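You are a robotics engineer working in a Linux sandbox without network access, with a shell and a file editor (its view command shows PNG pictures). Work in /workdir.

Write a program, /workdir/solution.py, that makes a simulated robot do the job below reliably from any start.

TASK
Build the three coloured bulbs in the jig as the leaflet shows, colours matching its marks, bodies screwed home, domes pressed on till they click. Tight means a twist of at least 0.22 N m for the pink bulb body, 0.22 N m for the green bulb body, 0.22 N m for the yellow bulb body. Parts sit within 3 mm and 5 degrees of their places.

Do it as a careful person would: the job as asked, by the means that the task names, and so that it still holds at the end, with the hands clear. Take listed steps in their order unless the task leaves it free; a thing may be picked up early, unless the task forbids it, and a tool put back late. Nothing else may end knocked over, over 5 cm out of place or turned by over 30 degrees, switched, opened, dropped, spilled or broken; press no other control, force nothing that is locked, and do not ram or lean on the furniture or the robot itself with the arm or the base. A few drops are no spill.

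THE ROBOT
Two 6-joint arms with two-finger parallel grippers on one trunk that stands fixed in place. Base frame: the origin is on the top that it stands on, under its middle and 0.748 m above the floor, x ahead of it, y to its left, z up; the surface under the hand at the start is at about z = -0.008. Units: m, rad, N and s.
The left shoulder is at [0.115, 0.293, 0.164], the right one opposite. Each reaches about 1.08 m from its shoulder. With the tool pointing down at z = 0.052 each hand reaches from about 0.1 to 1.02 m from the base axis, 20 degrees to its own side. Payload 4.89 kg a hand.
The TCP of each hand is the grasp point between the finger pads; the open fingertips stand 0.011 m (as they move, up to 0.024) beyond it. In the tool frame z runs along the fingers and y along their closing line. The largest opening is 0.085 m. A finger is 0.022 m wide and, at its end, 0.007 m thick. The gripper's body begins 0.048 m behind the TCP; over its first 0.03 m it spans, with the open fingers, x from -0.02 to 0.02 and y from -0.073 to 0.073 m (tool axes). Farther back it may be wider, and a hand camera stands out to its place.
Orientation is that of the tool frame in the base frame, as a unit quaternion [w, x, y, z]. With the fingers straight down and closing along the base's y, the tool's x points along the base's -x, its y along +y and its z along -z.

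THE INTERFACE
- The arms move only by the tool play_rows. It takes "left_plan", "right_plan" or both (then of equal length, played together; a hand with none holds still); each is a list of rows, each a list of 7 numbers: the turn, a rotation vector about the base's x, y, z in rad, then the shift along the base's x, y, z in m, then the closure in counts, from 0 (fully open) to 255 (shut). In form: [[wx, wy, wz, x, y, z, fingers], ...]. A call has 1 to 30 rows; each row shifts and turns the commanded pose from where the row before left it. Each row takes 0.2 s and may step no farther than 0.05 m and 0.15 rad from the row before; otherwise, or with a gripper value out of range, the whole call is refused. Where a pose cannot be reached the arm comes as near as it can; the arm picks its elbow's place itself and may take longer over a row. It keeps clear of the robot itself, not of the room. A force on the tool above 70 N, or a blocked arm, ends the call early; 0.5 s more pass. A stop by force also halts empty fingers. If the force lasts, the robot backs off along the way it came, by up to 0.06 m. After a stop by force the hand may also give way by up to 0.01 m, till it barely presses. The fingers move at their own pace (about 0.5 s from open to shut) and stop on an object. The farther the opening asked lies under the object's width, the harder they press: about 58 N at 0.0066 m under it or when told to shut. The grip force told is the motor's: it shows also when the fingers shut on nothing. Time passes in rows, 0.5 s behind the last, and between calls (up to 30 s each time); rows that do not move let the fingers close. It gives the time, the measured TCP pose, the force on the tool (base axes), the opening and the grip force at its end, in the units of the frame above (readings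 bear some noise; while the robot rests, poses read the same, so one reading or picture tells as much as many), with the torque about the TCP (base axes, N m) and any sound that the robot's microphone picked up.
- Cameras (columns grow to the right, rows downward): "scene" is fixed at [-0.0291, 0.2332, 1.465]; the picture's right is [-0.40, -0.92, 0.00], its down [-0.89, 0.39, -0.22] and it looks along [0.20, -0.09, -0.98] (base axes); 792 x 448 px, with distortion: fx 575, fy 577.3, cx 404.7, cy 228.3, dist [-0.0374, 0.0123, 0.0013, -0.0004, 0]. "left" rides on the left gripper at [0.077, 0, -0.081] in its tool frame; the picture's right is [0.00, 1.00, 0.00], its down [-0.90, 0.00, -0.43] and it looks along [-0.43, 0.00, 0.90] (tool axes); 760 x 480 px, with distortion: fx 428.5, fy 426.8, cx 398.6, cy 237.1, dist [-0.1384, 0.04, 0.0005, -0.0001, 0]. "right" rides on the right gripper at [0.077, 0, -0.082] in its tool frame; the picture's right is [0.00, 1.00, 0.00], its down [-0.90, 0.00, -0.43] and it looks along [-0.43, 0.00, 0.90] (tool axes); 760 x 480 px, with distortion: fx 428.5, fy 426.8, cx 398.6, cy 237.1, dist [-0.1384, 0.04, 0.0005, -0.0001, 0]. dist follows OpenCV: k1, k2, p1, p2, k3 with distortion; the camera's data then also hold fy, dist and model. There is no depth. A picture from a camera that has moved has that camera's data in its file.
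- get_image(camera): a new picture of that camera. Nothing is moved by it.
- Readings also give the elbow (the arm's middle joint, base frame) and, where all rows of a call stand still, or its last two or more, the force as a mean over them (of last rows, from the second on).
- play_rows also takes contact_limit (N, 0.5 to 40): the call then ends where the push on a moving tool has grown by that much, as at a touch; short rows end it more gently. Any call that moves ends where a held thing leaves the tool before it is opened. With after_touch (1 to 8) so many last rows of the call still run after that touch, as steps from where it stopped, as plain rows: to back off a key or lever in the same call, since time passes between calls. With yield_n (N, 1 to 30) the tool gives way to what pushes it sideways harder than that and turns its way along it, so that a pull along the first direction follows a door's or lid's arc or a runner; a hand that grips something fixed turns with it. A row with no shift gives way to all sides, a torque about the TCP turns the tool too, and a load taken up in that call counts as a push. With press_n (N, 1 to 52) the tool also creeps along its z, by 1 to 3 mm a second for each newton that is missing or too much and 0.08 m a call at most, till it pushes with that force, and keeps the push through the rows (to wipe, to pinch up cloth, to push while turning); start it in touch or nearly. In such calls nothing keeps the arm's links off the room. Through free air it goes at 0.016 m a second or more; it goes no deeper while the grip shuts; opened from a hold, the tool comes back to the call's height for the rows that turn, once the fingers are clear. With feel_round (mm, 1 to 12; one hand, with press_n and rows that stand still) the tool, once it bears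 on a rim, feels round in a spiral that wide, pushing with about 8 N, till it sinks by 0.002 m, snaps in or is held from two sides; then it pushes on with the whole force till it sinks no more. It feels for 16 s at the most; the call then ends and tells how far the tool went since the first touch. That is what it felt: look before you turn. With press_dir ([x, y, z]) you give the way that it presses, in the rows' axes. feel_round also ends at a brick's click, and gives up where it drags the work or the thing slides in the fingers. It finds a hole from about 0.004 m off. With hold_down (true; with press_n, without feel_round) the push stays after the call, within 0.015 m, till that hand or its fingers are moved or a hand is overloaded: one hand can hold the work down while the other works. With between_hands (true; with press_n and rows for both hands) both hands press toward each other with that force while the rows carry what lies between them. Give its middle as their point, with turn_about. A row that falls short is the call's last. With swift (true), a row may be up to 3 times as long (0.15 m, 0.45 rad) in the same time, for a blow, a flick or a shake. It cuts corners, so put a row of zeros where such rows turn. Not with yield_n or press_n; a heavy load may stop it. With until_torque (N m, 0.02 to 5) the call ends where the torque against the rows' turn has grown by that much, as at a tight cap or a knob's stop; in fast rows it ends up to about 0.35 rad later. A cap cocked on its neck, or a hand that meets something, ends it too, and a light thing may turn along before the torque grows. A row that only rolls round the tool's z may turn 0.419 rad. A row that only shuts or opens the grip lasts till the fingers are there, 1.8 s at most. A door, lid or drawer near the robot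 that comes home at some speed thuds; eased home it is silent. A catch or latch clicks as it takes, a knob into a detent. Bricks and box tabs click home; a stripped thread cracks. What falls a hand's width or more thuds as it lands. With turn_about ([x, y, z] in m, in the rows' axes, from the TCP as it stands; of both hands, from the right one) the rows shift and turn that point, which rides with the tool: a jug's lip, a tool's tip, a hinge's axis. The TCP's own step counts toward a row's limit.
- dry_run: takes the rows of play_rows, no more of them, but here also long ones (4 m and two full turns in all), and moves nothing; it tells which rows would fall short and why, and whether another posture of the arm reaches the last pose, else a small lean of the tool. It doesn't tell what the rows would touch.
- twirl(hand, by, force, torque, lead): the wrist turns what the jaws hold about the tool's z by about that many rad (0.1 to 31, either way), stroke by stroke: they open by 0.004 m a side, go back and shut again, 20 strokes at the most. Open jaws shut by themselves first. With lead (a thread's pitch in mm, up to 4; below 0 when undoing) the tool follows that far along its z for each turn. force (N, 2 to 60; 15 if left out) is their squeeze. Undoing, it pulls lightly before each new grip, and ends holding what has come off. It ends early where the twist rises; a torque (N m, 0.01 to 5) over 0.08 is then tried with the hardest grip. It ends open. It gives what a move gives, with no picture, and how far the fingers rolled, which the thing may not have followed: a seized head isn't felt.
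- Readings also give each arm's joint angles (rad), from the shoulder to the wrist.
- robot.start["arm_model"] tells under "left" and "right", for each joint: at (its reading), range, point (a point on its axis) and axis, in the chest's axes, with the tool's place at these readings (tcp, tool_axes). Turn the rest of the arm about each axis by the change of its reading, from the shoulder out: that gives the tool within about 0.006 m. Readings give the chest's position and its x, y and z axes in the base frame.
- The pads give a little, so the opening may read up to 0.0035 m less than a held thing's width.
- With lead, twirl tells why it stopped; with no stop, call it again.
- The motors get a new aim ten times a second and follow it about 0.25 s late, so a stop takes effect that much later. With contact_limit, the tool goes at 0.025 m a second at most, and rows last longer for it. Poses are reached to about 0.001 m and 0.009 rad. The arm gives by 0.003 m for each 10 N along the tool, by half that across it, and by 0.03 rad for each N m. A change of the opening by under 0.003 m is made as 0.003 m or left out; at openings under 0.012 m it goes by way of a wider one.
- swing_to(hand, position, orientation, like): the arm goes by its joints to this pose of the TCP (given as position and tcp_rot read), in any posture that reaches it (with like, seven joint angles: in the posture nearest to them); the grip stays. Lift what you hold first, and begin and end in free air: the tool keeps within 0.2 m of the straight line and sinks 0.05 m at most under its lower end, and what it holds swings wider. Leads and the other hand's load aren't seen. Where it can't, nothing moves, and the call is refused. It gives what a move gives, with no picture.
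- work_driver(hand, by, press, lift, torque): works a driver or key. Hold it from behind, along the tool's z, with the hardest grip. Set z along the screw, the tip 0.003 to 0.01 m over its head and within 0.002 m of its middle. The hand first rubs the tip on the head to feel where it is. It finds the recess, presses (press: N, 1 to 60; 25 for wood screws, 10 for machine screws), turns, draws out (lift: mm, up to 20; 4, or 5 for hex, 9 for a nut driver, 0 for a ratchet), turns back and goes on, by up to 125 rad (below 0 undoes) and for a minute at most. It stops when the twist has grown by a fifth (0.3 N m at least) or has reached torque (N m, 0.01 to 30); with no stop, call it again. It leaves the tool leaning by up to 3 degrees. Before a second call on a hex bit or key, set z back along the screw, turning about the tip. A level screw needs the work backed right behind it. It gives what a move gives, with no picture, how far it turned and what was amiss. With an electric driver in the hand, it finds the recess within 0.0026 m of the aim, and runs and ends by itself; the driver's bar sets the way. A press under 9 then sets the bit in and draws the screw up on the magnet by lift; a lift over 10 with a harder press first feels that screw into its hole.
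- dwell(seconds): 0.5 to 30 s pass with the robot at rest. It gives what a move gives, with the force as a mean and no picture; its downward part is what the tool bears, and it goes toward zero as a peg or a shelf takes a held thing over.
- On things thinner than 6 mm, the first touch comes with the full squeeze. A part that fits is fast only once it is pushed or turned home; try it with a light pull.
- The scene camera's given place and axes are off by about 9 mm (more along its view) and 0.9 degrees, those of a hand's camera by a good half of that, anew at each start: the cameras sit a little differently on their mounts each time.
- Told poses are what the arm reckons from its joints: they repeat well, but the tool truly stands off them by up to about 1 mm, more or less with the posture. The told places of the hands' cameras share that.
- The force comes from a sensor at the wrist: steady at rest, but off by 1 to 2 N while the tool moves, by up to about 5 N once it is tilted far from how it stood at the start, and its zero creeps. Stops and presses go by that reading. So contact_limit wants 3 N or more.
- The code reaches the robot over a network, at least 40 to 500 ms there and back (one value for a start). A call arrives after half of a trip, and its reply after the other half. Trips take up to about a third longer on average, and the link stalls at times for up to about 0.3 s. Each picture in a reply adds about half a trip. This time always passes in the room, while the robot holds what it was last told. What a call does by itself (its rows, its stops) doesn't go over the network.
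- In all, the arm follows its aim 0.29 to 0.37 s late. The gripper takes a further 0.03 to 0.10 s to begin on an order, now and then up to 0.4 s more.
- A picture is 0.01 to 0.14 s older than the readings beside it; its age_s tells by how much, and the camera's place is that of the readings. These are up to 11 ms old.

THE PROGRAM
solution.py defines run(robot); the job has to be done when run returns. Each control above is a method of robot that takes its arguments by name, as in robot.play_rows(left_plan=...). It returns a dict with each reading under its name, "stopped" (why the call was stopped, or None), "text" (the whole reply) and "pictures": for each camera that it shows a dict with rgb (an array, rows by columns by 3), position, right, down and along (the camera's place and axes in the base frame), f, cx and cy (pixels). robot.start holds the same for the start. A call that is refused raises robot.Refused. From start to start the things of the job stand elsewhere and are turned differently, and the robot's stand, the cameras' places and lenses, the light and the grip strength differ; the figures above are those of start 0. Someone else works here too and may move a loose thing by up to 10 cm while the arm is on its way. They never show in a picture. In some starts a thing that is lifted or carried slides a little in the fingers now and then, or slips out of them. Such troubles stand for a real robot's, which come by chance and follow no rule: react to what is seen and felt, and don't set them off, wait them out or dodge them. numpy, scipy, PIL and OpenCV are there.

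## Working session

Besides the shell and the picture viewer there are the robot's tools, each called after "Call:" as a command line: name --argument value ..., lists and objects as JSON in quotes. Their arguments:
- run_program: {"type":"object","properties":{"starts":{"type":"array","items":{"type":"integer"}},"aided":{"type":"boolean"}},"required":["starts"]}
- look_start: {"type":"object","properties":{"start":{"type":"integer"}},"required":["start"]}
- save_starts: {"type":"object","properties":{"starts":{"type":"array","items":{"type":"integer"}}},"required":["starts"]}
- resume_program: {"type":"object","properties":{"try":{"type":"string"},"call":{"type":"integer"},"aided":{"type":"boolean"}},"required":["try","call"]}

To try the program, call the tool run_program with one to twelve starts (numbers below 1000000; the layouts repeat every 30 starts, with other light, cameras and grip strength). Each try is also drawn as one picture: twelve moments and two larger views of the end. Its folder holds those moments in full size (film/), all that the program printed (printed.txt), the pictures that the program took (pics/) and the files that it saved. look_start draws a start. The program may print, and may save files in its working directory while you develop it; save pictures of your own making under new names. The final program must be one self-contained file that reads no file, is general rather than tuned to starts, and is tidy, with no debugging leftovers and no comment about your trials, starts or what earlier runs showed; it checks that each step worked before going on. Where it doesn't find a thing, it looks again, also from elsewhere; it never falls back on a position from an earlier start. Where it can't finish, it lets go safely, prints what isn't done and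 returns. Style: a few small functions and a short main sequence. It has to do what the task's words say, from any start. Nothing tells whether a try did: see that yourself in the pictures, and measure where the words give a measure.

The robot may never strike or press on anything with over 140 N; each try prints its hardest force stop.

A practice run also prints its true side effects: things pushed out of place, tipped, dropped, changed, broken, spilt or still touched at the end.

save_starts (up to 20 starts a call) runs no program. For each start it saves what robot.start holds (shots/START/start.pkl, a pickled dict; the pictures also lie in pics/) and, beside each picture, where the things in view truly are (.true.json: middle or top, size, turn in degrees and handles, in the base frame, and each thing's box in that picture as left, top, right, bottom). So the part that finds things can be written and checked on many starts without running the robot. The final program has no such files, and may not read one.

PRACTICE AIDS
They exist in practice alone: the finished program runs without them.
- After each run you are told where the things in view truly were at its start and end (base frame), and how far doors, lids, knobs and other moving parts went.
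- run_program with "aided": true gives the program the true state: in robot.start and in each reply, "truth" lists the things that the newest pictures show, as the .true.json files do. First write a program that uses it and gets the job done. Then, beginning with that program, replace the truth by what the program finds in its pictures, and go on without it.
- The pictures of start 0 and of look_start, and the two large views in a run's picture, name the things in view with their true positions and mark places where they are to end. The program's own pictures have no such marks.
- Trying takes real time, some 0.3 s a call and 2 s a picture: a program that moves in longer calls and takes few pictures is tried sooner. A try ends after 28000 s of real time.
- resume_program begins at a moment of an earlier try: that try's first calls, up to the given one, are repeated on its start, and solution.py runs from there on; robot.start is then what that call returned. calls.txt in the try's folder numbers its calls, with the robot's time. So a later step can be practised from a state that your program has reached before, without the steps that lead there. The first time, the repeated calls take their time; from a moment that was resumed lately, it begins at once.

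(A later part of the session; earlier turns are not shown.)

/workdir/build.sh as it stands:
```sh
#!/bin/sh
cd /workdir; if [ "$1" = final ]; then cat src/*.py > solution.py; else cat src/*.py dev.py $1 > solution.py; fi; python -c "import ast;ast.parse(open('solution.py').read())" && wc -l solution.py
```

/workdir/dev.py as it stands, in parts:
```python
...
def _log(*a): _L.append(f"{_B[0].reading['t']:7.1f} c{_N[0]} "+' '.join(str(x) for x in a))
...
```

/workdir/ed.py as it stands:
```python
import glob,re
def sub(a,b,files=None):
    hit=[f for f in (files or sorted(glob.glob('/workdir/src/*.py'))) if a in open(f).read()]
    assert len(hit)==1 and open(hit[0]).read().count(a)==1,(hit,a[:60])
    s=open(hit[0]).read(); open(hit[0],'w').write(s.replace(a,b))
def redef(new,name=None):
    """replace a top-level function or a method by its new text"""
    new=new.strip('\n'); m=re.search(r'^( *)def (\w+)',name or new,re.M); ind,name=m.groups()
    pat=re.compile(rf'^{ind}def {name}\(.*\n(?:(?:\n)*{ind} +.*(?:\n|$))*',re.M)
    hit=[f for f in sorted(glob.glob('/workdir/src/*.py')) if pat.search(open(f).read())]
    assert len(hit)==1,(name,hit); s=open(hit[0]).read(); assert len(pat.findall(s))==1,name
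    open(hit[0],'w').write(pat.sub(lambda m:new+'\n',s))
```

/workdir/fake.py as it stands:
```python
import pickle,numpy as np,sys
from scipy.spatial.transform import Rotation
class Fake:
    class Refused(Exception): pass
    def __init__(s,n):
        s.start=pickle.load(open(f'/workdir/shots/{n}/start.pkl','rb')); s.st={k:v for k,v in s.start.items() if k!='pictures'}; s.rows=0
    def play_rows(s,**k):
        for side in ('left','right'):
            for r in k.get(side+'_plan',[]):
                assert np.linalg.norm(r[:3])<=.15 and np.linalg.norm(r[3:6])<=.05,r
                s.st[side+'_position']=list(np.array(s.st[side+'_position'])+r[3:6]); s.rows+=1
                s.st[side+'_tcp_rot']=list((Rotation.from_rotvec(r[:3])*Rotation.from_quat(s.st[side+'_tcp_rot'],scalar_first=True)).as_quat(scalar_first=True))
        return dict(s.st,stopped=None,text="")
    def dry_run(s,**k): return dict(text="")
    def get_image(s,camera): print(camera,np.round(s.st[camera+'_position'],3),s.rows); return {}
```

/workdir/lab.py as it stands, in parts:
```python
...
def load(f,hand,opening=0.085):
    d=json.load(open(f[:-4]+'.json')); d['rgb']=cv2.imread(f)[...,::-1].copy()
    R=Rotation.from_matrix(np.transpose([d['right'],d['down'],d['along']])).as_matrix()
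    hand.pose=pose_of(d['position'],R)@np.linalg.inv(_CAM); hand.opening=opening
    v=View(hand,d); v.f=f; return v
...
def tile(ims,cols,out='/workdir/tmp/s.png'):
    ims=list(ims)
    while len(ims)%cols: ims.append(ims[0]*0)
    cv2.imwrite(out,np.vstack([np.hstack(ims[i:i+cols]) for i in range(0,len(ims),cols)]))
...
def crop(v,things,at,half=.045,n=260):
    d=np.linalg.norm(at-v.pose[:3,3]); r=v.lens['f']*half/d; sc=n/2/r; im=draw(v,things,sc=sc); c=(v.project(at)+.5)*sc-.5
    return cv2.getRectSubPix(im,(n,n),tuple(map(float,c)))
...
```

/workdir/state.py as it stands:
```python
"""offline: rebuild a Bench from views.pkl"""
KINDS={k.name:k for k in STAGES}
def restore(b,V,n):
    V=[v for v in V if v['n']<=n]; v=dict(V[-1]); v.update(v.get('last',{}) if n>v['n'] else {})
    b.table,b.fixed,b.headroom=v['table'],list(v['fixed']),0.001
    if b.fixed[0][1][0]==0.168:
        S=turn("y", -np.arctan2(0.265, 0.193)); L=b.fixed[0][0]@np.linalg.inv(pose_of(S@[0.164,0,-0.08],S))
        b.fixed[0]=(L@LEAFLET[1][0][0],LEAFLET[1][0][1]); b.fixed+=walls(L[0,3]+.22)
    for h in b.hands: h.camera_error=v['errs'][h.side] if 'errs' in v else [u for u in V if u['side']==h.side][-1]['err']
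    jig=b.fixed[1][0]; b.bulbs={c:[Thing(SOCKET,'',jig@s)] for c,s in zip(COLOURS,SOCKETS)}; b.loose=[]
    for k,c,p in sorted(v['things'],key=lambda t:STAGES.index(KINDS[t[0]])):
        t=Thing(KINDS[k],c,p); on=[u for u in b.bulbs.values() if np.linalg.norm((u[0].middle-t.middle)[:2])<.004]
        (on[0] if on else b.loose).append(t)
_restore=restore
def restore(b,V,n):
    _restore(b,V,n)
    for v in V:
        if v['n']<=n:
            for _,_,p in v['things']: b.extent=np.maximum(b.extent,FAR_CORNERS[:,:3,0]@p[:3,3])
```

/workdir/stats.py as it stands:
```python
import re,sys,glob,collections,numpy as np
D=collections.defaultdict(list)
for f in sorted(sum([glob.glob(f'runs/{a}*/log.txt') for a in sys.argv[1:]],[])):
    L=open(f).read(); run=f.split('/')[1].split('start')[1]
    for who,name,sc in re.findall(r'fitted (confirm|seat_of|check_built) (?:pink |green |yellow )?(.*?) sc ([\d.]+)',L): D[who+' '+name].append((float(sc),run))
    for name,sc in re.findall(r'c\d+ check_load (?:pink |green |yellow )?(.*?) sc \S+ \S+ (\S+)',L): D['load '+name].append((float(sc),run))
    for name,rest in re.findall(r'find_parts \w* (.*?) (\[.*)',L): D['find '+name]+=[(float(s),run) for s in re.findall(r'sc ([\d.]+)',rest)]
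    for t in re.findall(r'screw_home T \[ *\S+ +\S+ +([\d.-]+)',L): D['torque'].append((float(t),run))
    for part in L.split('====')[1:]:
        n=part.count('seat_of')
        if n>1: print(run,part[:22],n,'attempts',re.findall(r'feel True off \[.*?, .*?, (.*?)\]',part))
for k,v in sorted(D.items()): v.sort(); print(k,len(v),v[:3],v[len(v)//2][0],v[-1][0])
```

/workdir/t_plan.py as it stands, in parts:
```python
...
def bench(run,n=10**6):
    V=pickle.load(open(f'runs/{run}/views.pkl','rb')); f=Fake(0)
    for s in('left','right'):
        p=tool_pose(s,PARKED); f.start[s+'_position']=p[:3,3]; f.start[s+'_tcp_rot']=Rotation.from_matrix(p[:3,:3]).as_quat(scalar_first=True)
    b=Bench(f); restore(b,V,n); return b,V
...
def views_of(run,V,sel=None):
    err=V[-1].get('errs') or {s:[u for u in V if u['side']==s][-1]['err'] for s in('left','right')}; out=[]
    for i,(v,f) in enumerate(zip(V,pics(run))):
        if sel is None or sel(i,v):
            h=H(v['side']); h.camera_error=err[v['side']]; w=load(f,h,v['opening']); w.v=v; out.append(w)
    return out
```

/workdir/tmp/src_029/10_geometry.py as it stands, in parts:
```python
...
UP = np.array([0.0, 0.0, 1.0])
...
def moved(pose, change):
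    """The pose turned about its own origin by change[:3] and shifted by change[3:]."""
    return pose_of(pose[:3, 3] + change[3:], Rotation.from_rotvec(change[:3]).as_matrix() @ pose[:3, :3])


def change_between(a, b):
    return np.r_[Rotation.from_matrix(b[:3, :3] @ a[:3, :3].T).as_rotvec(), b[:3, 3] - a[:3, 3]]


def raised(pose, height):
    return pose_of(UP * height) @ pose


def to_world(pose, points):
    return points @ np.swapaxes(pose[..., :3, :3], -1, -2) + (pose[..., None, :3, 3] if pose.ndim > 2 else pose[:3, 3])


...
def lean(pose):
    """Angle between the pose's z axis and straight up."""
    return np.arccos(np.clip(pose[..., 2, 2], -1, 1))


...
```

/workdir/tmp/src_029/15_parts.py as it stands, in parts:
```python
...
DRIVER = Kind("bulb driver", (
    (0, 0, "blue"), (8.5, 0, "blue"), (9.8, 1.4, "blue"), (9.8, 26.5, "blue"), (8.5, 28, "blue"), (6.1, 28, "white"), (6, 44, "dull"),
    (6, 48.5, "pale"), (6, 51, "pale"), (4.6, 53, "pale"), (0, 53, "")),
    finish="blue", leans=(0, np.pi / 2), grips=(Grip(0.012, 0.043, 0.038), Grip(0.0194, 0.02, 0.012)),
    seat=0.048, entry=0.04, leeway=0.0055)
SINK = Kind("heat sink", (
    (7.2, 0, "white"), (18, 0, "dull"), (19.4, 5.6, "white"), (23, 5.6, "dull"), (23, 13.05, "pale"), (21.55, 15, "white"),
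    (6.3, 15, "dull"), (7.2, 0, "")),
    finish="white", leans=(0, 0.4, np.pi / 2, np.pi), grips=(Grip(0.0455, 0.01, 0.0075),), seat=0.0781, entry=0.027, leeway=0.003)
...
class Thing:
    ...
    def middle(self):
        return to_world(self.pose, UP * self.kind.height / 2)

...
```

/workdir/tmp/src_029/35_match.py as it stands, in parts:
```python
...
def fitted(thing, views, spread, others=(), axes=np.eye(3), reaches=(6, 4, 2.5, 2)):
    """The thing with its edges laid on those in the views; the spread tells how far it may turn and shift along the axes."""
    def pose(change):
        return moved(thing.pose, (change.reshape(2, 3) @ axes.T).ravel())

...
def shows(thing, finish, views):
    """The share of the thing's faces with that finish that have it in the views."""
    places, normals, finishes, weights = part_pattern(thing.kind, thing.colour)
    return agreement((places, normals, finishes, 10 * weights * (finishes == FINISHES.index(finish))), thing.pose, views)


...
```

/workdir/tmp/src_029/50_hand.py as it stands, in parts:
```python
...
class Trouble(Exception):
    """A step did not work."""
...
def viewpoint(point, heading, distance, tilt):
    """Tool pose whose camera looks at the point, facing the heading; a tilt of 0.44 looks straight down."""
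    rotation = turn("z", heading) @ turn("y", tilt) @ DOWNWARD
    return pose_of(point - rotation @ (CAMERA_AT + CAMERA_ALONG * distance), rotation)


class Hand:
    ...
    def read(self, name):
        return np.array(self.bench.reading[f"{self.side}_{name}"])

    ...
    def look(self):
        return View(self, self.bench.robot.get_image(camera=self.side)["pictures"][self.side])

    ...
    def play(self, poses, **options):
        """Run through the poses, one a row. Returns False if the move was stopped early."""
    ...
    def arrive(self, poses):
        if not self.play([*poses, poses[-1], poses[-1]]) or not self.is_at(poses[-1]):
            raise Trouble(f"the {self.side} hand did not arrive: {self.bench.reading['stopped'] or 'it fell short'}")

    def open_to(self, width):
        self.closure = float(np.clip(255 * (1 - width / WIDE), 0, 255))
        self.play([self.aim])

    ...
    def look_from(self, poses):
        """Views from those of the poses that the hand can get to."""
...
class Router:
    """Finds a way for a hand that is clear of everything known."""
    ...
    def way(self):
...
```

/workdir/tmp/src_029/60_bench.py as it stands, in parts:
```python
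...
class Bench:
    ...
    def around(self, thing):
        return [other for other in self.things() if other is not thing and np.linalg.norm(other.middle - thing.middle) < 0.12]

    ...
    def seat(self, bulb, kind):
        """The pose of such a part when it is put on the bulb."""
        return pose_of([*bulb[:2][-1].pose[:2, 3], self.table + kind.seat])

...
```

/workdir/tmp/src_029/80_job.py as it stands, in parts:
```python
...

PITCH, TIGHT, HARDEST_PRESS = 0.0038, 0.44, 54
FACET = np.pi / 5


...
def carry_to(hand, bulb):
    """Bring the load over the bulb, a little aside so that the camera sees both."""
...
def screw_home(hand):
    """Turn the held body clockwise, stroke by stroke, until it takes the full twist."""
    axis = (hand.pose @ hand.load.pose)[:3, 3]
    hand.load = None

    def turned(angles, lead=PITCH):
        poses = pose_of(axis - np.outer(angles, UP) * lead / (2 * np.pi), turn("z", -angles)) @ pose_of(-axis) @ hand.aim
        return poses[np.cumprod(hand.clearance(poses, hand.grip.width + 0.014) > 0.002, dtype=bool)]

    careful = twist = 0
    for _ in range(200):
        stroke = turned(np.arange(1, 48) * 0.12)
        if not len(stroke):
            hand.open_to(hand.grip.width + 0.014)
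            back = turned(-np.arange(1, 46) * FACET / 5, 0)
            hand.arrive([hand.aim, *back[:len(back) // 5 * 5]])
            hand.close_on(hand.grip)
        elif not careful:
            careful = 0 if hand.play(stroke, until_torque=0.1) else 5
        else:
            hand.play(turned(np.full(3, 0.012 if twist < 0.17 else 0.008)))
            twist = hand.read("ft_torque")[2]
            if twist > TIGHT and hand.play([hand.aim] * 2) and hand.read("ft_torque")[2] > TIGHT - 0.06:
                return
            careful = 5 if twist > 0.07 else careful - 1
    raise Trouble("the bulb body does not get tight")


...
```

Call:
run_program --starts '[45,47,32,37,70,69,75,62]' --aided true

```text
start 45: the program ran to its end; ended at 1413 s after 1163 calls; force stops 0; side effects: none; picture: runs/029_start45/film.png
truly, at the start (base frame, m): bulb driver middle [0.229, 0.153, 0.019], turned 65.0 degrees; heat sink middle [0.156, 0.029, 0.0], turned -146.0 degrees; pink light disc middle [0.361, -0.504, -0.002], turned -44.0 degrees; bulb driver middle [0.466, 0.239, 0.019], turned -167.0 degrees; heat sink middle [0.509, 0.024, 0.0], turned -85.0 degrees; green light disc middle [0.505, -0.285, -0.002], turned -89.0 degrees; bulb driver middle [0.165, 0.296, 0.019], turned 21.0 degrees; heat sink middle [0.144, 0.156, 0.0], turned -49.0 degrees; yellow light disc middle [0.173, -0.253, -0.002], turned -74.0 degrees; pink bulb body middle [0.299, 0.107, 0.023], turned 133.0 degrees; pink bulb dome middle [0.374, -0.348, 0.013], turned -1.0 degrees; green bulb body middle [0.357, -0.145, 0.012], turned 35.0 degrees; yellow bulb body middle [0.243, 0.233, 0.023], turned 116.0 degrees; yellow bulb dome middle [0.15, -0.117, 0.013],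 turned 47.0 degrees; leaflet middle [0.67, -0.155, 0.125], turned -90.0 degrees
truly, at the end (base frame, m): bulb driver middle [0.283, -0.186, 0.067], turned -54.0 degrees; heat sink middle [0.282, -0.186, 0.078], turned -63.0 degrees; yellow light disc middle [0.282, -0.185, 0.091], turned -52.0 degrees; pink bulb body middle [0.277, 0.014, 0.045], turned -62.0 degrees; pink bulb dome middle [0.277, 0.014, 0.098], turned 60.0 degrees; green bulb body middle [0.28, -0.086, 0.045], turned -127.0 degrees; green bulb dome middle [0.28, -0.086, 0.098], turned -113.0 degrees; yellow bulb body middle [0.283, -0.186, 0.045], turned -105.0 degrees; yellow bulb dome middle [0.283, -0.186, 0.098], turned 17.0 degrees
All three bulbs are built.
END leaflet moved 0.0 [5, 5, 5] cpu 141 wall 1318 MB 246

start 47: the program ran to its end; ended at 1488 s after 1147 calls; force stops 0; side effects: none; picture: runs/029_start47/film.png
truly, at the start (base frame, m): bulb driver middle [0.413, 0.342, 0.021], turned -54.0 degrees; heat sink middle [0.146, -0.024, 0.002], turned -77.0 degrees; pink light disc middle [0.223, -0.048, 0.0], turned 21.0 degrees; bulb driver middle [0.544, 0.191, 0.021], turned -52.0 degrees; heat sink middle [0.56, 0.339, 0.002], turned 147.0 degrees; green light disc middle [0.442, -0.178, 0.0], turned 172.0 degrees; bulb driver middle [0.538, 0.273, 0.021], turned -113.0 degrees; heat sink middle [0.394, 0.236, 0.002], turned -116.0 degrees; yellow light disc middle [0.28, -0.199, 0.0], turned -138.0 degrees; pink bulb body middle [0.507, 0.099, 0.013], turned 115.0 degrees; pink bulb dome middle [0.391, -0.415, 0.015], turned 97.0 degrees; green bulb body middle [0.36, -0.222, 0.025], turned -83.0 degrees; green bulb dome middle [0.414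, -0.326, 0.015], turned -126.0 degrees; yellow bulb body middle [0.203, 0.055, 0.025], turned -112.0 degrees; yellow bulb dome middle [0.139, -0.177, 0.015], turned -35.0 degrees; leaflet middle [0.702, 0.054, 0.127], turned -100.0 degrees
truly, at the end (base frame, m): pink bulb body middle [0.339, 0.111, 0.047], turned 174.0 degrees; pink bulb dome middle [0.339, 0.111, 0.099], turned -157.0 degrees; green bulb body middle [0.325, 0.012, 0.047], turned 127.0 degrees; green bulb dome middle [0.325, 0.012, 0.099], turned -81.0 degrees; yellow bulb body middle [0.31, -0.087, 0.047], turned 66.0 degrees; yellow bulb dome middle [0.31, -0.087, 0.099], turned -4.0 degrees
All three bulbs are built.
END leaflet moved 0.0 [5, 5, 5] cpu 88 wall 1330 MB 242

start 32: the program ran to its end; ended at 1473 s after 1208 calls; force stops 0; side effects: none; picture: runs/029_start32/film.png
truly, at the start (base frame, m): bulb driver middle [0.096, 0.198, 0.023], turned 8.0 degrees; heat sink middle [0.384, 0.364, 0.004], turned 117.0 degrees; pink light disc middle [0.343, 0.004, 0.002], turned -103.0 degrees; bulb driver middle [0.277, 0.625, 0.023], turned -102.0 degrees; heat sink middle [0.222, 0.419, 0.004], turned 170.0 degrees; green light disc middle [0.144, -0.303, 0.002], turned -176.0 degrees; bulb driver middle [0.537, 0.481, 0.023], turned -42.0 degrees; heat sink middle [0.13, 0.529, 0.004], turned -46.0 degrees; yellow light disc middle [0.058, -0.088, 0.002], turned -122.0 degrees; pink bulb dome middle [0.382, -0.166, 0.017], turned 131.0 degrees; green bulb body middle [0.254, -0.051, 0.027], turned 102.0 degrees; green bulb dome middle [0.497, 0.164, 0.017], turned 70.0 degrees; yellow bulb body middle [0.494, 0.344, 0.027], turned 152.0 degrees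; yellow bulb dome middle [0.44, -0.06, 0.017], turned 178.0 degrees; leaflet middle [0.659, 0.153, 0.129], turned -90.0 degrees
truly, at the end (base frame, m): bulb driver middle [0.285, 0.091, 0.071], turned 154.0 degrees; heat sink middle [0.285, 0.092, 0.082], turned -106.0 degrees; yellow light disc middle [0.286, 0.091, 0.095], turned -151.0 degrees; pink bulb body middle [0.288, 0.291, 0.049], turned -149.0 degrees; pink bulb dome middle [0.288, 0.291, 0.101], turned 176.0 degrees; green bulb body middle [0.287, 0.191, 0.049], turned -64.0 degrees; green bulb dome middle [0.287, 0.191, 0.101], turned 70.0 degrees; yellow bulb body middle [0.286, 0.091, 0.049], turned -72.0 degrees; yellow bulb dome middle [0.286, 0.091, 0.101], turned -152.0 degrees
All three bulbs are built.
END leaflet moved 0.0 [5, 5, 5] cpu 67 wall 1271 MB 228

start 37: the program ran to its end; ended at 1260 s after 1161 calls; force stops 0; side effects: none; picture: runs/029_start37/film.png
truly, at the start (base frame, m): bulb driver middle [0.025, 0.277, 0.019], turned -12.0 degrees; heat sink middle [0.446, 0.287, 0.0], turned 27.0 degrees; pink light disc middle [0.432, -0.136, -0.002], turned 96.0 degrees; bulb driver middle [0.332, 0.378, 0.019], turned 81.0 degrees; heat sink middle [0.176, 0.375, 0.0], turned 11.0 degrees; green light disc middle [0.124, -0.103, -0.002], turned -57.0 degrees; bulb driver middle [0.351, 0.493, 0.019], turned -139.0 degrees; heat sink middle [0.453, 0.061, 0.0], turned 157.0 degrees; yellow light disc middle [0.447, -0.243, -0.002], turned -147.0 degrees; pink bulb body middle [0.111, -0.007, 0.023], turned -125.0 degrees; pink bulb dome middle [0.278, -0.168, 0.013], turned -174.0 degrees; green bulb body middle [0.317, -0.274, 0.023],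 turned 2.0 degrees; green bulb dome middle [0.186, -0.207, 0.013], turned 29.0 degrees; yellow bulb body middle [0.149, 0.179, 0.023], turned 17.0 degrees; yellow bulb dome middle [0.28, -0.418, 0.013], turned 19.0 degrees; leaflet middle [0.636, -0.007, 0.125], turned -78.0 degrees
truly, at the end (base frame, m): green bulb body middle [0.261, 0.079, 0.045], turned -119.0 degrees; green bulb dome middle [0.261, 0.079, 0.098], turned 43.0 degrees; yellow bulb body middle [0.264, -0.021, 0.045], turned -162.0 degrees; yellow bulb dome middle [0.264, -0.021, 0.098], turned 34.0 degrees
All three bulbs are built.
END leaflet moved 0.0 [5, 5, 5] cpu 88 wall 1175 MB 233

start 70: the program ran to its end; ended at 1293 s after 1124 calls; force stops 0; side effects: none; picture: runs/029_start70/film.png
truly, at the start (base frame, m): bulb driver middle [0.207, 0.31, 0.026], turned 121.0 degrees; heat sink middle [0.2, 0.227, 0.007], turned -7.0 degrees; pink light disc middle [0.233, -0.158, 0.006], turned 15.0 degrees; bulb driver middle [0.546, 0.248, 0.026], turned 101.0 degrees; heat sink middle [0.413, 0.473, 0.007], turned -132.0 degrees; green light disc middle [0.083, -0.244, 0.006], turned -1.0 degrees; bulb driver middle [0.24, 0.108, 0.026], turned 9.0 degrees; heat sink middle [0.466, 0.33, 0.007], turned 107.0 degrees; yellow light disc middle [0.341, -0.201, 0.006], turned -74.0 degrees; pink bulb body middle [0.31, 0.375, 0.031], turned -128.0 degrees; pink bulb dome middle [0.43, -0.117, 0.021], turned 33.0 degrees; green bulb body middle [0.255, -0.052, 0.031], turned -93.0 degrees; green bulb dome middle [0.256, -0.394, 0.021], turned 150.0 degrees; yellow bulb body middle [0.542, 0.457, 0.031], turned 129.0 degrees; yellow bulb dome middle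 [0.156, 0.063, 0.021], turned 126.0 degrees; leaflet middle [0.675, 0.098, 0.132], turned -112.0 degrees
truly, at the end (base frame, m): pink bulb body middle [0.336, 0.225, 0.053], turned 37.0 degrees; pink bulb dome middle [0.336, 0.225, 0.105], turned 64.0 degrees; green bulb body middle [0.313, 0.128, 0.053], turned 100.0 degrees; green bulb dome middle [0.313, 0.128, 0.105], turned 180.0 degrees; yellow bulb body middle [0.289, 0.031, 0.053], turned -112.0 degrees; yellow bulb dome middle [0.289, 0.031, 0.105], turned 125.0 degrees
All three bulbs are built.
END leaflet moved 0.0 [5, 5, 5] cpu 59 wall 1140 MB 233

start 69: the program ran to its end; ended at 1688 s after 1220 calls; force stops 0; side effects: none; picture: runs/029_start69/film.png
truly, at the start (base frame, m): bulb driver middle [0.258, -0.2, 0.019], turned -90.0 degrees; heat sink middle [0.139, -0.031, 0.0], turned 101.0 degrees; pink light disc middle [0.431, -0.478, -0.002], turned 12.0 degrees; bulb driver middle [0.463, 0.269, 0.019], turned 75.0 degrees; heat sink middle [0.128, 0.227, 0.0], turned 165.0 degrees; green light disc middle [0.239, -0.147, -0.002], turned 30.0 degrees; bulb driver middle [0.423, 0.373, 0.019], turned 150.0 degrees; heat sink middle [0.347, 0.201, 0.0], turned -165.0 degrees; yellow light disc middle [0.535, -0.266, -0.002], turned 32.0 degrees; pink bulb body middle [0.414, -0.338, 0.023], turned 156.0 degrees; pink bulb dome middle [0.578, -0.437, 0.013], turned -118.0 degrees; green bulb body middle [0.38, -0.098, 0.016], turned 88.0 degrees; green bulb dome middle [0.2, -0.287, 0.013], turned 136.0 degrees; yellow bulb body middle [0.279, 0.138, 0.023], turned -165.0 degrees; yellow bulb dome middle [0.23, -0.473, 0.013], turned -4.0 degrees;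 leaflet middle [0.675, -0.027, 0.125], turned -75.0 degrees
truly, at the end (base frame, m): heat sink middle [0.34, -0.177, 0.078], turned 105.0 degrees; bulb driver middle [0.34, -0.177, 0.067], turned 75.0 degrees; yellow light disc middle [0.34, -0.176, 0.091], turned 46.0 degrees; pink bulb body middle [0.305, 0.02, 0.045], turned 36.0 degrees; pink bulb dome middle [0.305, 0.02, 0.097], turned -58.0 degrees; green bulb body middle [0.322, -0.078, 0.045], turned -142.0 degrees; green bulb dome middle [0.322, -0.078, 0.097], turned -179.0 degrees; yellow bulb body middle [0.34, -0.177, 0.045], turned -16.0 degrees; yellow bulb dome middle [0.34, -0.177, 0.097], turned 70.0 degrees
All three bulbs are built.
END leaflet moved 0.0 [5, 5, 5] cpu 72 wall 1437 MB 237

start 75: the program ran to its end; ended at 1339 s after 1085 calls; force stops 0; side effects: none; picture: runs/029_start75/film.png
truly, at the start (base frame, m): bulb driver middle [0.229, 0.153, 0.019], turned 65.0 degrees; heat sink middle [0.156, 0.029, 0.0], turned -146.0 degrees; pink light disc middle [0.36, -0.504, -0.002], turned -44.0 degrees; bulb driver middle [0.466, 0.239, 0.019], turned -167.0 degrees; heat sink middle [0.509, 0.024, 0.0], turned -85.0 degrees; green light disc middle [0.505, -0.285, -0.002], turned -89.0 degrees; heat sink middle [0.144, 0.156, 0.0], turned -49.0 degrees; yellow light disc middle [0.173, -0.253, -0.002], turned -74.0 degrees; pink bulb body middle [0.299, 0.107, 0.023], turned 133.0 degrees; pink bulb dome middle [0.374, -0.348, 0.013], turned -1.0 degrees; green bulb body middle [0.344, -0.114, 0.017], turned 94.0 degrees; green bulb dome middle [0.059, -0.247, 0.013], turned -142.0 degrees; yellow bulb body middle [0.243, 0.233, 0.023], turned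 116.0 degrees; yellow bulb dome middle [0.15, -0.117, 0.013], turned 47.0 degrees; leaflet middle [0.67, -0.155, 0.125], turned -90.0 degrees
truly, at the end (base frame, m): bulb driver middle [0.283, -0.186, 0.067], turned -54.0 degrees; heat sink middle [0.282, -0.186, 0.078], turned -60.0 degrees; yellow light disc middle [0.283, -0.185, 0.091], turned -59.0 degrees; pink bulb body middle [0.277, 0.014, 0.045], turned -62.0 degrees; pink bulb dome middle [0.277, 0.014, 0.098], turned 60.0 degrees; green bulb body middle [0.28, -0.086, 0.045], turned -107.0 degrees; green bulb dome middle [0.28, -0.086, 0.098], turned -113.0 degrees; yellow bulb body middle [0.283, -0.186, 0.045], turned -109.0 degrees; yellow bulb dome middle [0.283, -0.186, 0.098], turned 17.0 degrees
All three bulbs are built.
END leaflet moved 0.0 [5, 5, 5] cpu 67 wall 1161 MB 246

start 62: the program ran to its end; ended at 1734 s after 1228 calls; force stops 0; side effects: none; picture: runs/029_start62/film.png
truly, at the start (base frame, m): bulb driver middle [0.096, 0.198, 0.023], turned 8.0 degrees; heat sink middle [0.384, 0.364, 0.004], turned 117.0 degrees; pink light disc middle [0.343, 0.004, 0.002], turned -103.0 degrees; bulb driver middle [0.277, 0.625, 0.023], turned -102.0 degrees; green light disc middle [0.144, -0.303, 0.002], turned -176.0 degrees; bulb driver middle [0.537, 0.481, 0.023], turned -42.0 degrees; heat sink middle [0.13, 0.529, 0.004], turned -46.0 degrees; yellow light disc middle [0.058, -0.088, 0.002], turned -122.0 degrees; pink bulb body middle [0.079, 0.271, 0.027], turned 46.0 degrees; pink bulb dome middle [0.382, -0.166, 0.017], turned 131.0 degrees; green bulb body middle [0.254, -0.051, 0.027], turned 102.0 degrees; green bulb dome middle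 [0.497, 0.164, 0.017], turned 70.0 degrees; yellow bulb body middle [0.494, 0.344, 0.027], turned 152.0 degrees; yellow bulb dome middle [0.44, -0.06, 0.017], turned 178.0 degrees; leaflet middle [0.659, 0.153, 0.129], turned -90.0 degrees
truly, at the end (base frame, m): bulb driver middle [0.285, 0.091, 0.071], turned 153.0 degrees; heat sink middle [0.286, 0.091, 0.082], turned -106.0 degrees; yellow light disc middle [0.285, 0.092, 0.095], turned -152.0 degrees; pink bulb body middle [0.288, 0.291, 0.049], turned -150.0 degrees; pink bulb dome middle [0.288, 0.291, 0.101], turned 176.0 degrees; green bulb body middle [0.287, 0.191, 0.049], turned -64.0 degrees; green bulb dome middle [0.287, 0.191, 0.101], turned 70.0 degrees; yellow bulb body middle [0.286, 0.091, 0.049], turned -73.0 degrees; yellow bulb dome middle [0.286, 0.091, 0.101], turned -152.0 degrees
Trying again: the green light disc is not where it was.
All three bulbs are built.
END leaflet moved 0.0 [5, 5, 5] cpu 103 wall 1503 MB 223
```

```bash
cd /workdir; rm -rf tmp/src_029; cp -r src tmp/src_029; python - 029 < stats.py; for s in 45 47 69 75; do echo == $s; grep -E "plan_grasp|check_load|find_parts" runs/029_start$s/log.txt | grep body | sed -e 's/| true \[[^]]*\]//' | cut -c1-150 | sed -n 4,9p; done; grep -h "turn 30 stopped" runs/029_start{45,47,32}/log.txt | cut -c1-600 | head -5
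```

```text
check_built bulb body 24 [(0.74, '47'), (0.75, '37'), (0.75, '37')] 0.81 0.88
check_built bulb dome 48 [(0.86, '37'), (0.86, '69'), (0.86, '70')] 0.88 0.89
check_built bulb driver 24 [(0.78, '69'), (0.81, '45'), (0.81, '45')] 0.84 0.87
check_built heat sink 24 [(0.45, '32'), (0.55, '62'), (0.56, '32')] 0.63 0.72
check_built light disc 24 [(0.78, '45'), (0.78, '75'), (0.8, '62')] 0.84 0.89
confirm bulb body 60 [(0.73, '32'), (0.73, '45'), (0.73, '47')] 0.81 0.9
confirm bulb dome 50 [(0.79, '47'), (0.86, '32'), (0.88, '37')] 0.9 0.91
confirm bulb driver 48 [(0.82, '32'), (0.82, '37'), (0.82, '45')] 0.85 0.88
confirm heat sink 58 [(0.69, '47'), (0.76, '32'), (0.77, '62')] 0.84 0.89
confirm light disc 51 [(0.03, '62'), (0.79, '62'), (0.82, '62')] 0.87 0.91
find bulb body 25 [(0.59, '45'), (0.71, '37'), (0.73, '45')] 0.79 0.86
find bulb dome 24 [(0.69, '47'), (0.69, '47'), (0.7, '32')] 0.88 0.97
find bulb driver 24 [(0.69, '37'), (0.72, '32'), (0.72, '45')] 0.84 0.92
find heat sink 24 [(0.58, '37'), (0.6, '47'), (0.61, '45')] 0.69 0.76
find light disc 25 [(0.72, '37'), (0.77, '62'), (0.79, '45')] 0.85 0.91
load bulb body 36 [(0.6, '45'), (0.6, '47'), (0.6, '47')] 0.69 0.81
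load bulb dome 26 [(0.72, '69'), (0.73, '37'), (0.74, '45')] 0.81 0.85
load bulb driver 24 [(0.72, '70'), (0.75, '37'), (0.75, '69')] 0.78 0.8
load heat sink 34 [(0.7, '62'), (0.71, '32'), (0.72, '32')] 0.78 0.81
load light disc 26 [(0.57, '45'), (0.6, '75'), (0.61, '69')] 0.68 0.73
seat_of bulb body 96 [(0.71, '32'), (0.72, '32'), (0.73, '75')] 0.82 0.87
seat_of socket 24 [(0.67, '69'), (0.68, '37'), (0.69, '69')] 0.76 0.86
torque 24 [(0.41, '32'), (0.41, '62'), (0.42, '32')] 0.52 0.67
== 45
  190.9 c139 plan_grasp ==== green bulb body [ 0.357 -0.145  0.01 ] right tilt 17 open 0.036
  238.1 c158 check_load green bulb body sc 0.77 0.77 0.77 lean 74.0 0.0251 47.5  tilt 74 err [0.2, 0.4, -0.2]
  246.9 c162 check_load green bulb body sc 0.80 0.81 0.81 lean 69.1 0.0251 48.2  tilt 69 err [-0.1, -0.1, -0.9]
  273.8 c184 find_parts green bulb body [0.405 0.12  0.011] 73 sc 0.80
  273.8 c184 plan_grasp ==== green bulb body [0.405 0.12  0.011] left tilt 28 open 0.077
  311.5 c210 check_load green bulb body sc 0.62 0.63 0.66 lean 73.1 0.0554 48.1  tilt 74 err [-0.3, -0.1, -1.6]
== 47
  206.9 c139 plan_grasp ==== pink bulb body [0.508 0.1   0.013] left tilt 28 open 0.077
  276.1 c165 check_load pink bulb body sc 0.60 0.55 0.60 lean 72.2 0.0556 31.0  tilt 74 err [-0.5, 0.4, -0.8]
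  283.1 c169 check_load pink bulb body sc 0.59 0.59 0.60 lean 0.5 0.0556 31.2  tilt 2 err [2.0, 0.2, -0.1]
  296.1 c179 plan_grasp ==== pink bulb body [0.47  0.18  0.024] left tilt 0 open 0.077
  317.1 c201 check_load pink bulb body sc 0.69 0.71 0.71 lean 0.3 0.0556 30.8  tilt 1 err [0.4, 0.6, -0.4]
  495.8 c352 plan_grasp ==== green bulb body [ 0.36  -0.221  0.024] right tilt 0 open 0.077
== 69
  210.5 c135 plan_grasp ==== green bulb body [ 0.38  -0.098  0.016] right tilt 31 open 0.077
  254.4 c156 check_load green bulb body sc 0.63 0.65 0.65 lean 58.9 0.054 29.3  tilt 59 err [0.1, -0.4, -0.2]
  261.8 c160 check_load green bulb body sc 0.76 0.78 0.79 lean 0.3 0.054 28.9  tilt 1 err [0.2, 0.2, -0.2]
  275.7 c170 plan_grasp ==== green bulb body [0.17  0.06  0.023] left tilt 0 open 0.077
  323.5 c202 check_load green bulb body sc 0.64 0.65 0.66 lean 0.3 0.0552 34.0  tilt 0 err [-0.2, -0.7, -0.0]
  477.9 c323 plan_grasp ==== pink bulb body [ 0.414 -0.339  0.023] right tilt 0 open 0.077
== 75
  193.5 c139 plan_grasp ==== green bulb body [ 0.344 -0.114  0.016] right tilt 22 open 0.077
  233.6 c160 check_load green bulb body sc 0.72 0.74 0.75 lean 58.4 0.0535 85.6  tilt 59 err [0.5, 0.5, -0.0]
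  240.1 c164 check_load green bulb body sc 0.78 0.78 0.79 lean 0.1 0.0535 85.9  tilt 0 err [0.2, -0.1, -0.9]
  252.7 c174 plan_grasp ==== green bulb body [ 0.5   -0.09   0.023] right tilt 0 open 0.077
  273.5 c196 check_load green bulb body sc 0.72 0.72 0.73 lean 0.3 0.0547 72.8  tilt 0 err [1.0, 0.2, -0.6]
  403.6 c309 plan_grasp ==== pink bulb body [0.299 0.107 0.023] left tilt 0 open 0.077
  408.8 c280 turn 30 stopped in row 8 ( [0.04, -0.01, -0.17] [0.7, -0.3, -0.9] 0.14 0.16 0.17 0.17 0.18 0.18 0.19 0.2 0.2 0.2 0.2 0.22 0.22 0.22 0.2 0.24 0.25 0.25 0.22 0.25 0.26 0.27 0.27 0.27 0.26 0.26 0.26 0.27 0.27 0.26 0.26 0.26 0.26 0.26 0.26 0.56 0.55
  556.3 c415 turn 30 stopped in row 7 ( [0.04, 0.1, -0.14] [0.5, -0.9, -0.9] -0.03 0.12 0.13 0.13 0.13 0.15 0.15 0.15 0.16 0.17 0.17 0.18 0.17 0.18 0.19 0.2 0.19 0.18 0.2 0.21 0.21 0.21 0.21 0.2 0.2 0.2 0.2 0.2 0.19 0.2 0.2 0.22 0.21 0.21 0.52 0.6
  707.6 c548 turn 30 stopped in row 7 ( [0.05, 0.0, -0.14] [-0.7, -0.4, -0.9] 0.15 0.14 0.15 0.15 0.17 0.17 0.17 0.17 0.17 0.18 0.18 0.18 0.18 0.19 0.2 0.21 0.22 0.22 0.21 0.23 0.22 0.24 0.25 0.26 0.25 0.25 0.25 0.26 0.28 0.27 0.24 0.25 0.25 0.23 0.26 0.23 0.26 0.25 0.24 0.37 0.45 0.37 0.37 0.3 0.27 0.27 0.26 0.25 0.28 0.28 0.28 0.64 0.49
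  382.0 c235 turn 30 stopped in row 7 ( [0.05, 0.0, -0.16] [0.2, -0.1, -0.3] -0.05 0.16 0.17 0.18 0.18 0.18 0.17 0.21 0.19 0.19 0.21 0.21 0.22 0.19 0.14 0.19 0.18 0.22 0.19 0.21 0.17 0.21 0.14 0.13 0.14 0.12 0.1 0.05 0.01 0.03 0.03 0.0
  445.4 c301 turn 30 stopped in row 2 ( [0.09, -0.05, -0.26] [-0.2, -0.4, -0.1] -0.07 0.24 0.26 0.24 0.27 0.28 0.28 0.27 0.27 0.28 0.27 0.26 0.28 0.28 0.26 0.27 0.27 0.27 0.29 0.27 0.34 0.49 0.58
```

```bash
cd /workdir && cat > tmp/x.py <<'EOF'
from t_plan import *
import re
ims=[]
for run in ('029_start32','029_start62','028_start45','028_start41'):
    L=open(f'runs/{run}/log.txt').read()
    for what in ('heat sink','bulb driver'):
      for n,sc in re.findall(rf'c(\d+) fitted check_built {what} sc ([\d.]+)',L):
        n=int(n); b,V=bench(run,n); w=views_of(run,V,lambda i,v:v['n']==n)[0]
        bulb=min(b.bulbs.values(),key=lambda u:np.linalg.norm(u[0].middle[:2]-w.v['pose'][:2,3]))
        t=Thing(SINK,'',b.seat(bulb,SINK)); o=b.around(t)+([Thing(DRIVER,'',b.seat(bulb,DRIVER))] if what!='heat sink' else [])
        s=fitted(t,[w],[0.02, 0.02, 1e-5, 0.002, 0.002, 0.001],o); print(run,what,sc,round(s.score,2),'blue %.2f'%shows(Thing(DRIVER,'',b.seat(bulb,DRIVER)),'blue',[w]))
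        if what=='heat sink' and len(ims)<8: ims.append(crop(w,[s],t.middle,.04,330))
tile(ims,4)
EOF
python - < tmp/x.py
```

```text
029_start32 heat sink 0.45 0.45 blue 0.00
029_start32 heat sink 0.66 0.66 blue 0.00
029_start32 heat sink 0.56 0.56 blue 0.00
029_start32 bulb driver 0.86 0.34 blue 0.19
029_start32 bulb driver 0.85 0.36 blue 0.25
029_start32 bulb driver 0.84 0.38 blue 0.25
029_start62 heat sink 0.55 0.55 blue 0.00
029_start62 heat sink 0.60 0.6 blue 0.00
029_start62 heat sink 0.60 0.6 blue 0.00
029_start62 bulb driver 0.84 0.3 blue 0.20
029_start62 bulb driver 0.85 0.28 blue 0.24
029_start62 bulb driver 0.82 0.26 blue 0.23
028_start45 heat sink 0.61 0.61 blue 0.00
028_start45 heat sink 0.55 0.55 blue 0.00
028_start45 heat sink 0.69 0.69 blue 0.00
028_start45 bulb driver 0.84 0.31 blue 0.27
028_start45 bulb driver 0.83 0.31 blue 0.29
028_start45 bulb driver 0.81 0.3 blue 0.19
028_start41 heat sink 0.60 0.6 blue 0.00
028_start41 heat sink 0.64 0.64 blue 0.00
028_start41 heat sink 0.59 0.59 blue 0.00
028_start41 bulb driver 0.84 0.32 blue 0.23
028_start41 bulb driver 0.83 0.34 blue 0.26
028_start41 bulb driver 0.84 0.32 blue 0.27
```

View /workdir/tmp/s.png

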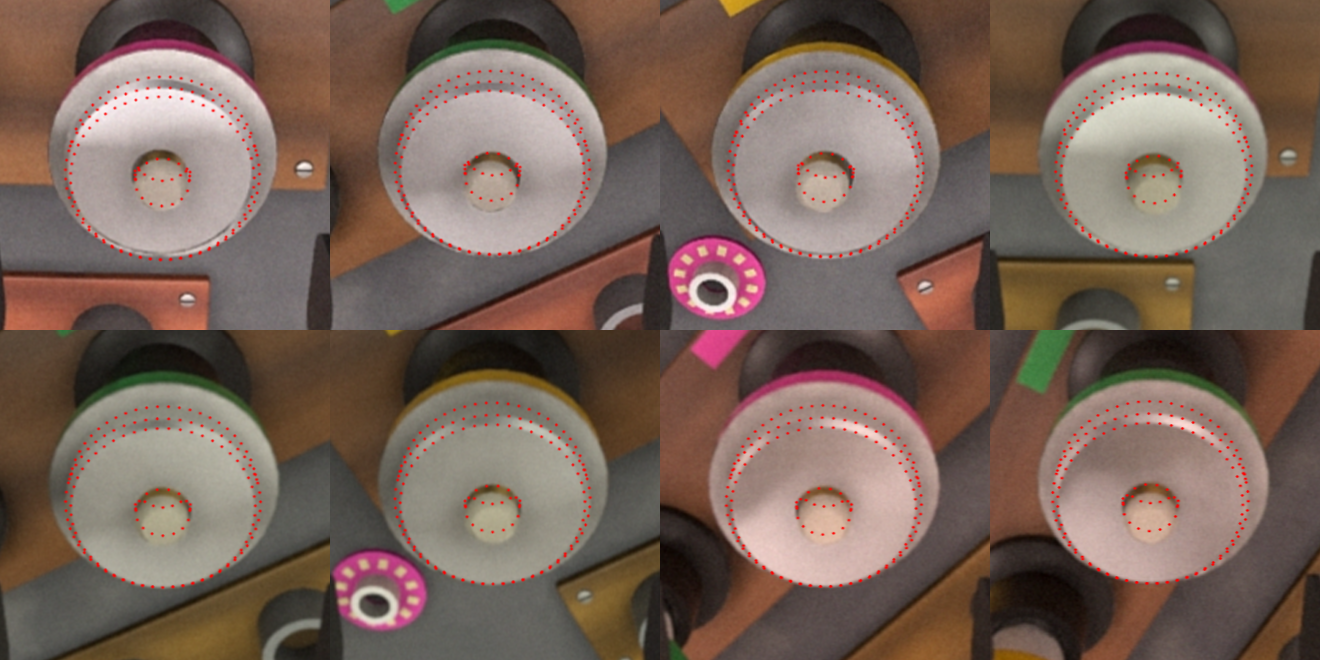

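```bash
cd /workdir && cat > tmp/e.py <<'EOF'
from ed import *
redef('''
def check_built(hand, bulb, thing):
    """Look, from other sides too if need be, that the part sits in its place on the bulb, and note that place exactly."""
    thing.pose = raised(hand.bench.seat(bulb, thing.kind), -thing.kind.travel)
    further = (view for heading in (-1.6, 0, 1.6) for view in hand.look_from([viewpoint(thing.middle, heading, 0.19, 0)]))
    for view in chain([hand.look()], further):
        seen = fitted(thing, [view], [0.02, 0.02, 1e-5, 0.002, 0.002, 0.001], hand.bench.around(thing))
        if seen.score > 0.4 and lean(seen.pose) < 0.08 and np.linalg.norm(seen.middle - thing.middle) < 0.003:
            thing.pose[:2, 3] = to_world(seen.pose, UP * thing.kind.height)[:2]
            return
    raise Trouble(f"the {thing.name} does not sit right")
''')
EOF
python - < tmp/e.py; for s in 47 69 32 62; do echo == $s; grep -E "turn [0-9]+ |screw_home|close_on 0.05" runs/029_start$s/log.txt | awk '/screw_home/{n++} n<3||/screw_home/' | grep -v -E "turn [0-9]+  \[" | sed -e 's/^ *[0-9.]* c[0-9]* //; s/stopped in row//; s/\[[^]]*\] \[[^]]*\]//; s/ 0\./ ./g' | awk '{ if (NF>26) { s=$1" "$2" "$3" n="NF" ..."; for(i=NF-19;i<=NF;i++) s=s" "$i; print s } else print }' | cut -c1-170; done
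```

```text
== 47
close_on .0556 31.4
close_on .0556 29.8
close_on .0556 30.2
close_on .0552 30.3
turn 30 7 n=36 ... .22 .19 .14 .19 .18 .22 .19 .21 .17 .21 .14 .13 .14 .12 .1 .05 .01 .03 .03 .0
turn 30 2 n=27 ... .24 .27 .28 .28 .27 .27 .28 .27 .26 .28 .28 .26 .27 .27 .27 .29 .27 .34 .49 .58
screw_home T [0.09 .13 .58] F [ .4 -1.   .4]
close_on .0552 30.4
close_on .0552 27.6
close_on .0548 27.2
turn 30 6 n=48 ... .25 .25 .26 .24 .24 .26 .26 .25 .27 .27 .27 .29 .28 .28 .27 .27 .26 .28 .65 .51
screw_home T [-0.02 -0.1   .51] F [-0.4 -0.1  .3]
close_on .054 27.1
close_on .0532 30.7
close_on .0532 25.1
turn 30 6 n=42 ... .21 .22 .2 .22 .22 .24 .24 .24 .23 .24 .23 .22 .22 .24 .23 .23 .28 .27 .6 .56
screw_home T [0.21 .03 .56] F [-0.2 -1.7  .2]
== 69
close_on .054 29.4
close_on .0552 33.7
close_on .0552 33.2
close_on .0552 33.3
turn 30 6 n=45 ... .22 .19 .23 .23 .24 .24 .24 .24 .24 .24 .21 .24 .23 .24 .24 .24 .25 .29 .58 .62
screw_home T [-0.05  .01  .62] F [-0.3 -0.1  .2]
close_on .0552 30.2
close_on .0548 29.4
close_on .0545 29.4
turn 30 8 n=59 ... .31 .33 .33 .25 .32 .32 .33 .23 .31 .34 .24 .29 .32 .32 .32 .24 .29 .35 .52 .48
screw_home T [0.16 .07 .48] F [ .5 -1.2  .3]
close_on .0548 29.4
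close_on .0548 30.9
close_on .0548 30.5
turn 30 8 n=47 ... .27 .27 .27 .28 .28 .28 .28 .28 .28 .27 .28 .26 .28 .28 .28 .29 .28 .29 .52 .42
screw_home T [0.   .05 .42] F [ .5 -0.5  .3]
== 32
close_on .0548 86.6
close_on .0544 97.4
close_on .0544 79.6
turn 30 5 n=50 ... .25 .25 .23 .26 .27 .27 .25 .24 .25 .26 .26 .27 .28 .27 .26 .27 .27 .39 .48 .55
screw_home T [0.09 .03 .55] F [ .7 -0.7  .6]
close_on .0556 88.9
close_on .0556 87.9
close_on .0556 87.0
turn 30 7 n=43 ... .22 .21 .25 .25 .24 .25 .23 .24 .24 .25 .26 .25 .23 .2 .25 .26 .23 .28 .49 .42
screw_home T [0.02 .06 .42] F [ .8 -0.5 -0.3]
close_on .0548 86.6
close_on .0544 96.6
close_on .0544 79.1
turn 30 6 n=48 ... .27 .26 .29 .3 .31 .23 .31 .3 .28 .31 .3 .31 .3 .3 .3 .31 .3 .3 .47 .41
screw_home T [-0.06  .03  .41] F [ .   .1 -0.6]
== 62
close_on .0543 28.4
close_on .0543 26.9
close_on .0543 27.5
turn 30 7 n=33 ... .17 .18 .18 .19 .2 .2 .19 .19 .19 .18 .19 .19 .18 .2 .19 .18 .18 .29 .61 .66
screw_home T [-0.08 -0.04  .66] F [ .   .5 -0.1]
close_on .0556 31.3
close_on .0556 30.9
close_on .0556 30.6
turn 30 7 n=35 ... .17 .18 .18 .18 .18 .18 .19 .17 .18 .18 .19 .19 .2 .2 .19 .19 .2 .22 .63 .6
screw_home T [-0.23  .03  .6 ] F [0.6 1.2 .5]
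close_on .0548 28.7
close_on .0543 27.9
close_on .054 26.9
turn 30 7 n=42 ... .18 .17 .2 .18 .17 .19 .19 .19 .18 .18 .18 .19 .19 .2 .2 .13 .2 .32 .57 .41
screw_home T [-0.11 -0.02  .41] F [0.  .4 .4]
```

```bash
cd /workdir && cat > tmp/e.py <<'EOF'
from ed import *
sub('PITCH, TIGHT, HARDEST_PRESS = 0.0038, 0.44, 54\nFACET = np.pi / 5\n','PITCH, FACET = 0.0038, np.pi / 5\nTIGHT, FULL_TWIST, HARDEST_PRESS = 0.22, 0.44, 54\n')
sub('''    careful = twist = 0
''','''    careful = twist = times_tight = 0
''')
sub('''            if twist > TIGHT and hand.play([hand.aim] * 2) and hand.read("ft_torque")[2] > TIGHT - 0.06:
                return
            careful = 5 if twist > 0.07 else careful - 1
    raise Trouble("the bulb body does not get tight")
''','''            if twist > FULL_TWIST and hand.play([hand.aim] * 2) and hand.read("ft_torque")[2] > FULL_TWIST - 0.06:
                return
            times_tight += twist > TIGHT + 0.03
            careful = 5 if twist > 0.07 else careful - 1
    if times_tight < 5:
        raise Trouble("the bulb body does not get tight")
''')
sub('until it takes the full twist."""','until it takes the full twist or all that the fingers can give."""')
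EOF
python - < tmp/e.py; cat > drop2.py <<'EOF'


# ---- development only: let one part of each kind fall on its way to the bulb, to try the recovery
_ins=insert; _done={}; _rng=[None]
def insert(hand,bulb):
    k=hand.load.kind
    if _rng[0] is None: _rng[0]=np.random.default_rng(int(abs(bulb[0].pose[1,3])*1e6))
    rng=_rng[0]; _done[k]=_done.get(k,int(rng.integers(1,4)))-1
    if _done[k]: return _ins(hand,bulb)
    f=rng.choice([0,0.02,0.04,0.07])
    def cut(goal):
        W=Router(hand,goal).way(); W=[moved(a,change_between(a,b)*s) for a,b in zip([hand.aim,*W],W) for s in (.33,.67,1)]
        n=next(i for i,p in enumerate(W) if np.linalg.norm((p-goal)[:2,3])<f+.001); hand.arrive(W[:n+1][::-3][::-1])
    hand.travel=cut
    try: carry_to(hand,bulb)
    finally: del hand.travel
    _log('DROP',hand.load.name,f,hand.pose[:3,3].round(3)); l,hand.load=hand.load,None; hand.open_to(hand.opening+.012); hand.play([hand.aim]*10); hand.load=l
    raise Trouble('dropped '+l.name)
EOF
./build.sh drop2.py
```

```text
1606 solution.py
```

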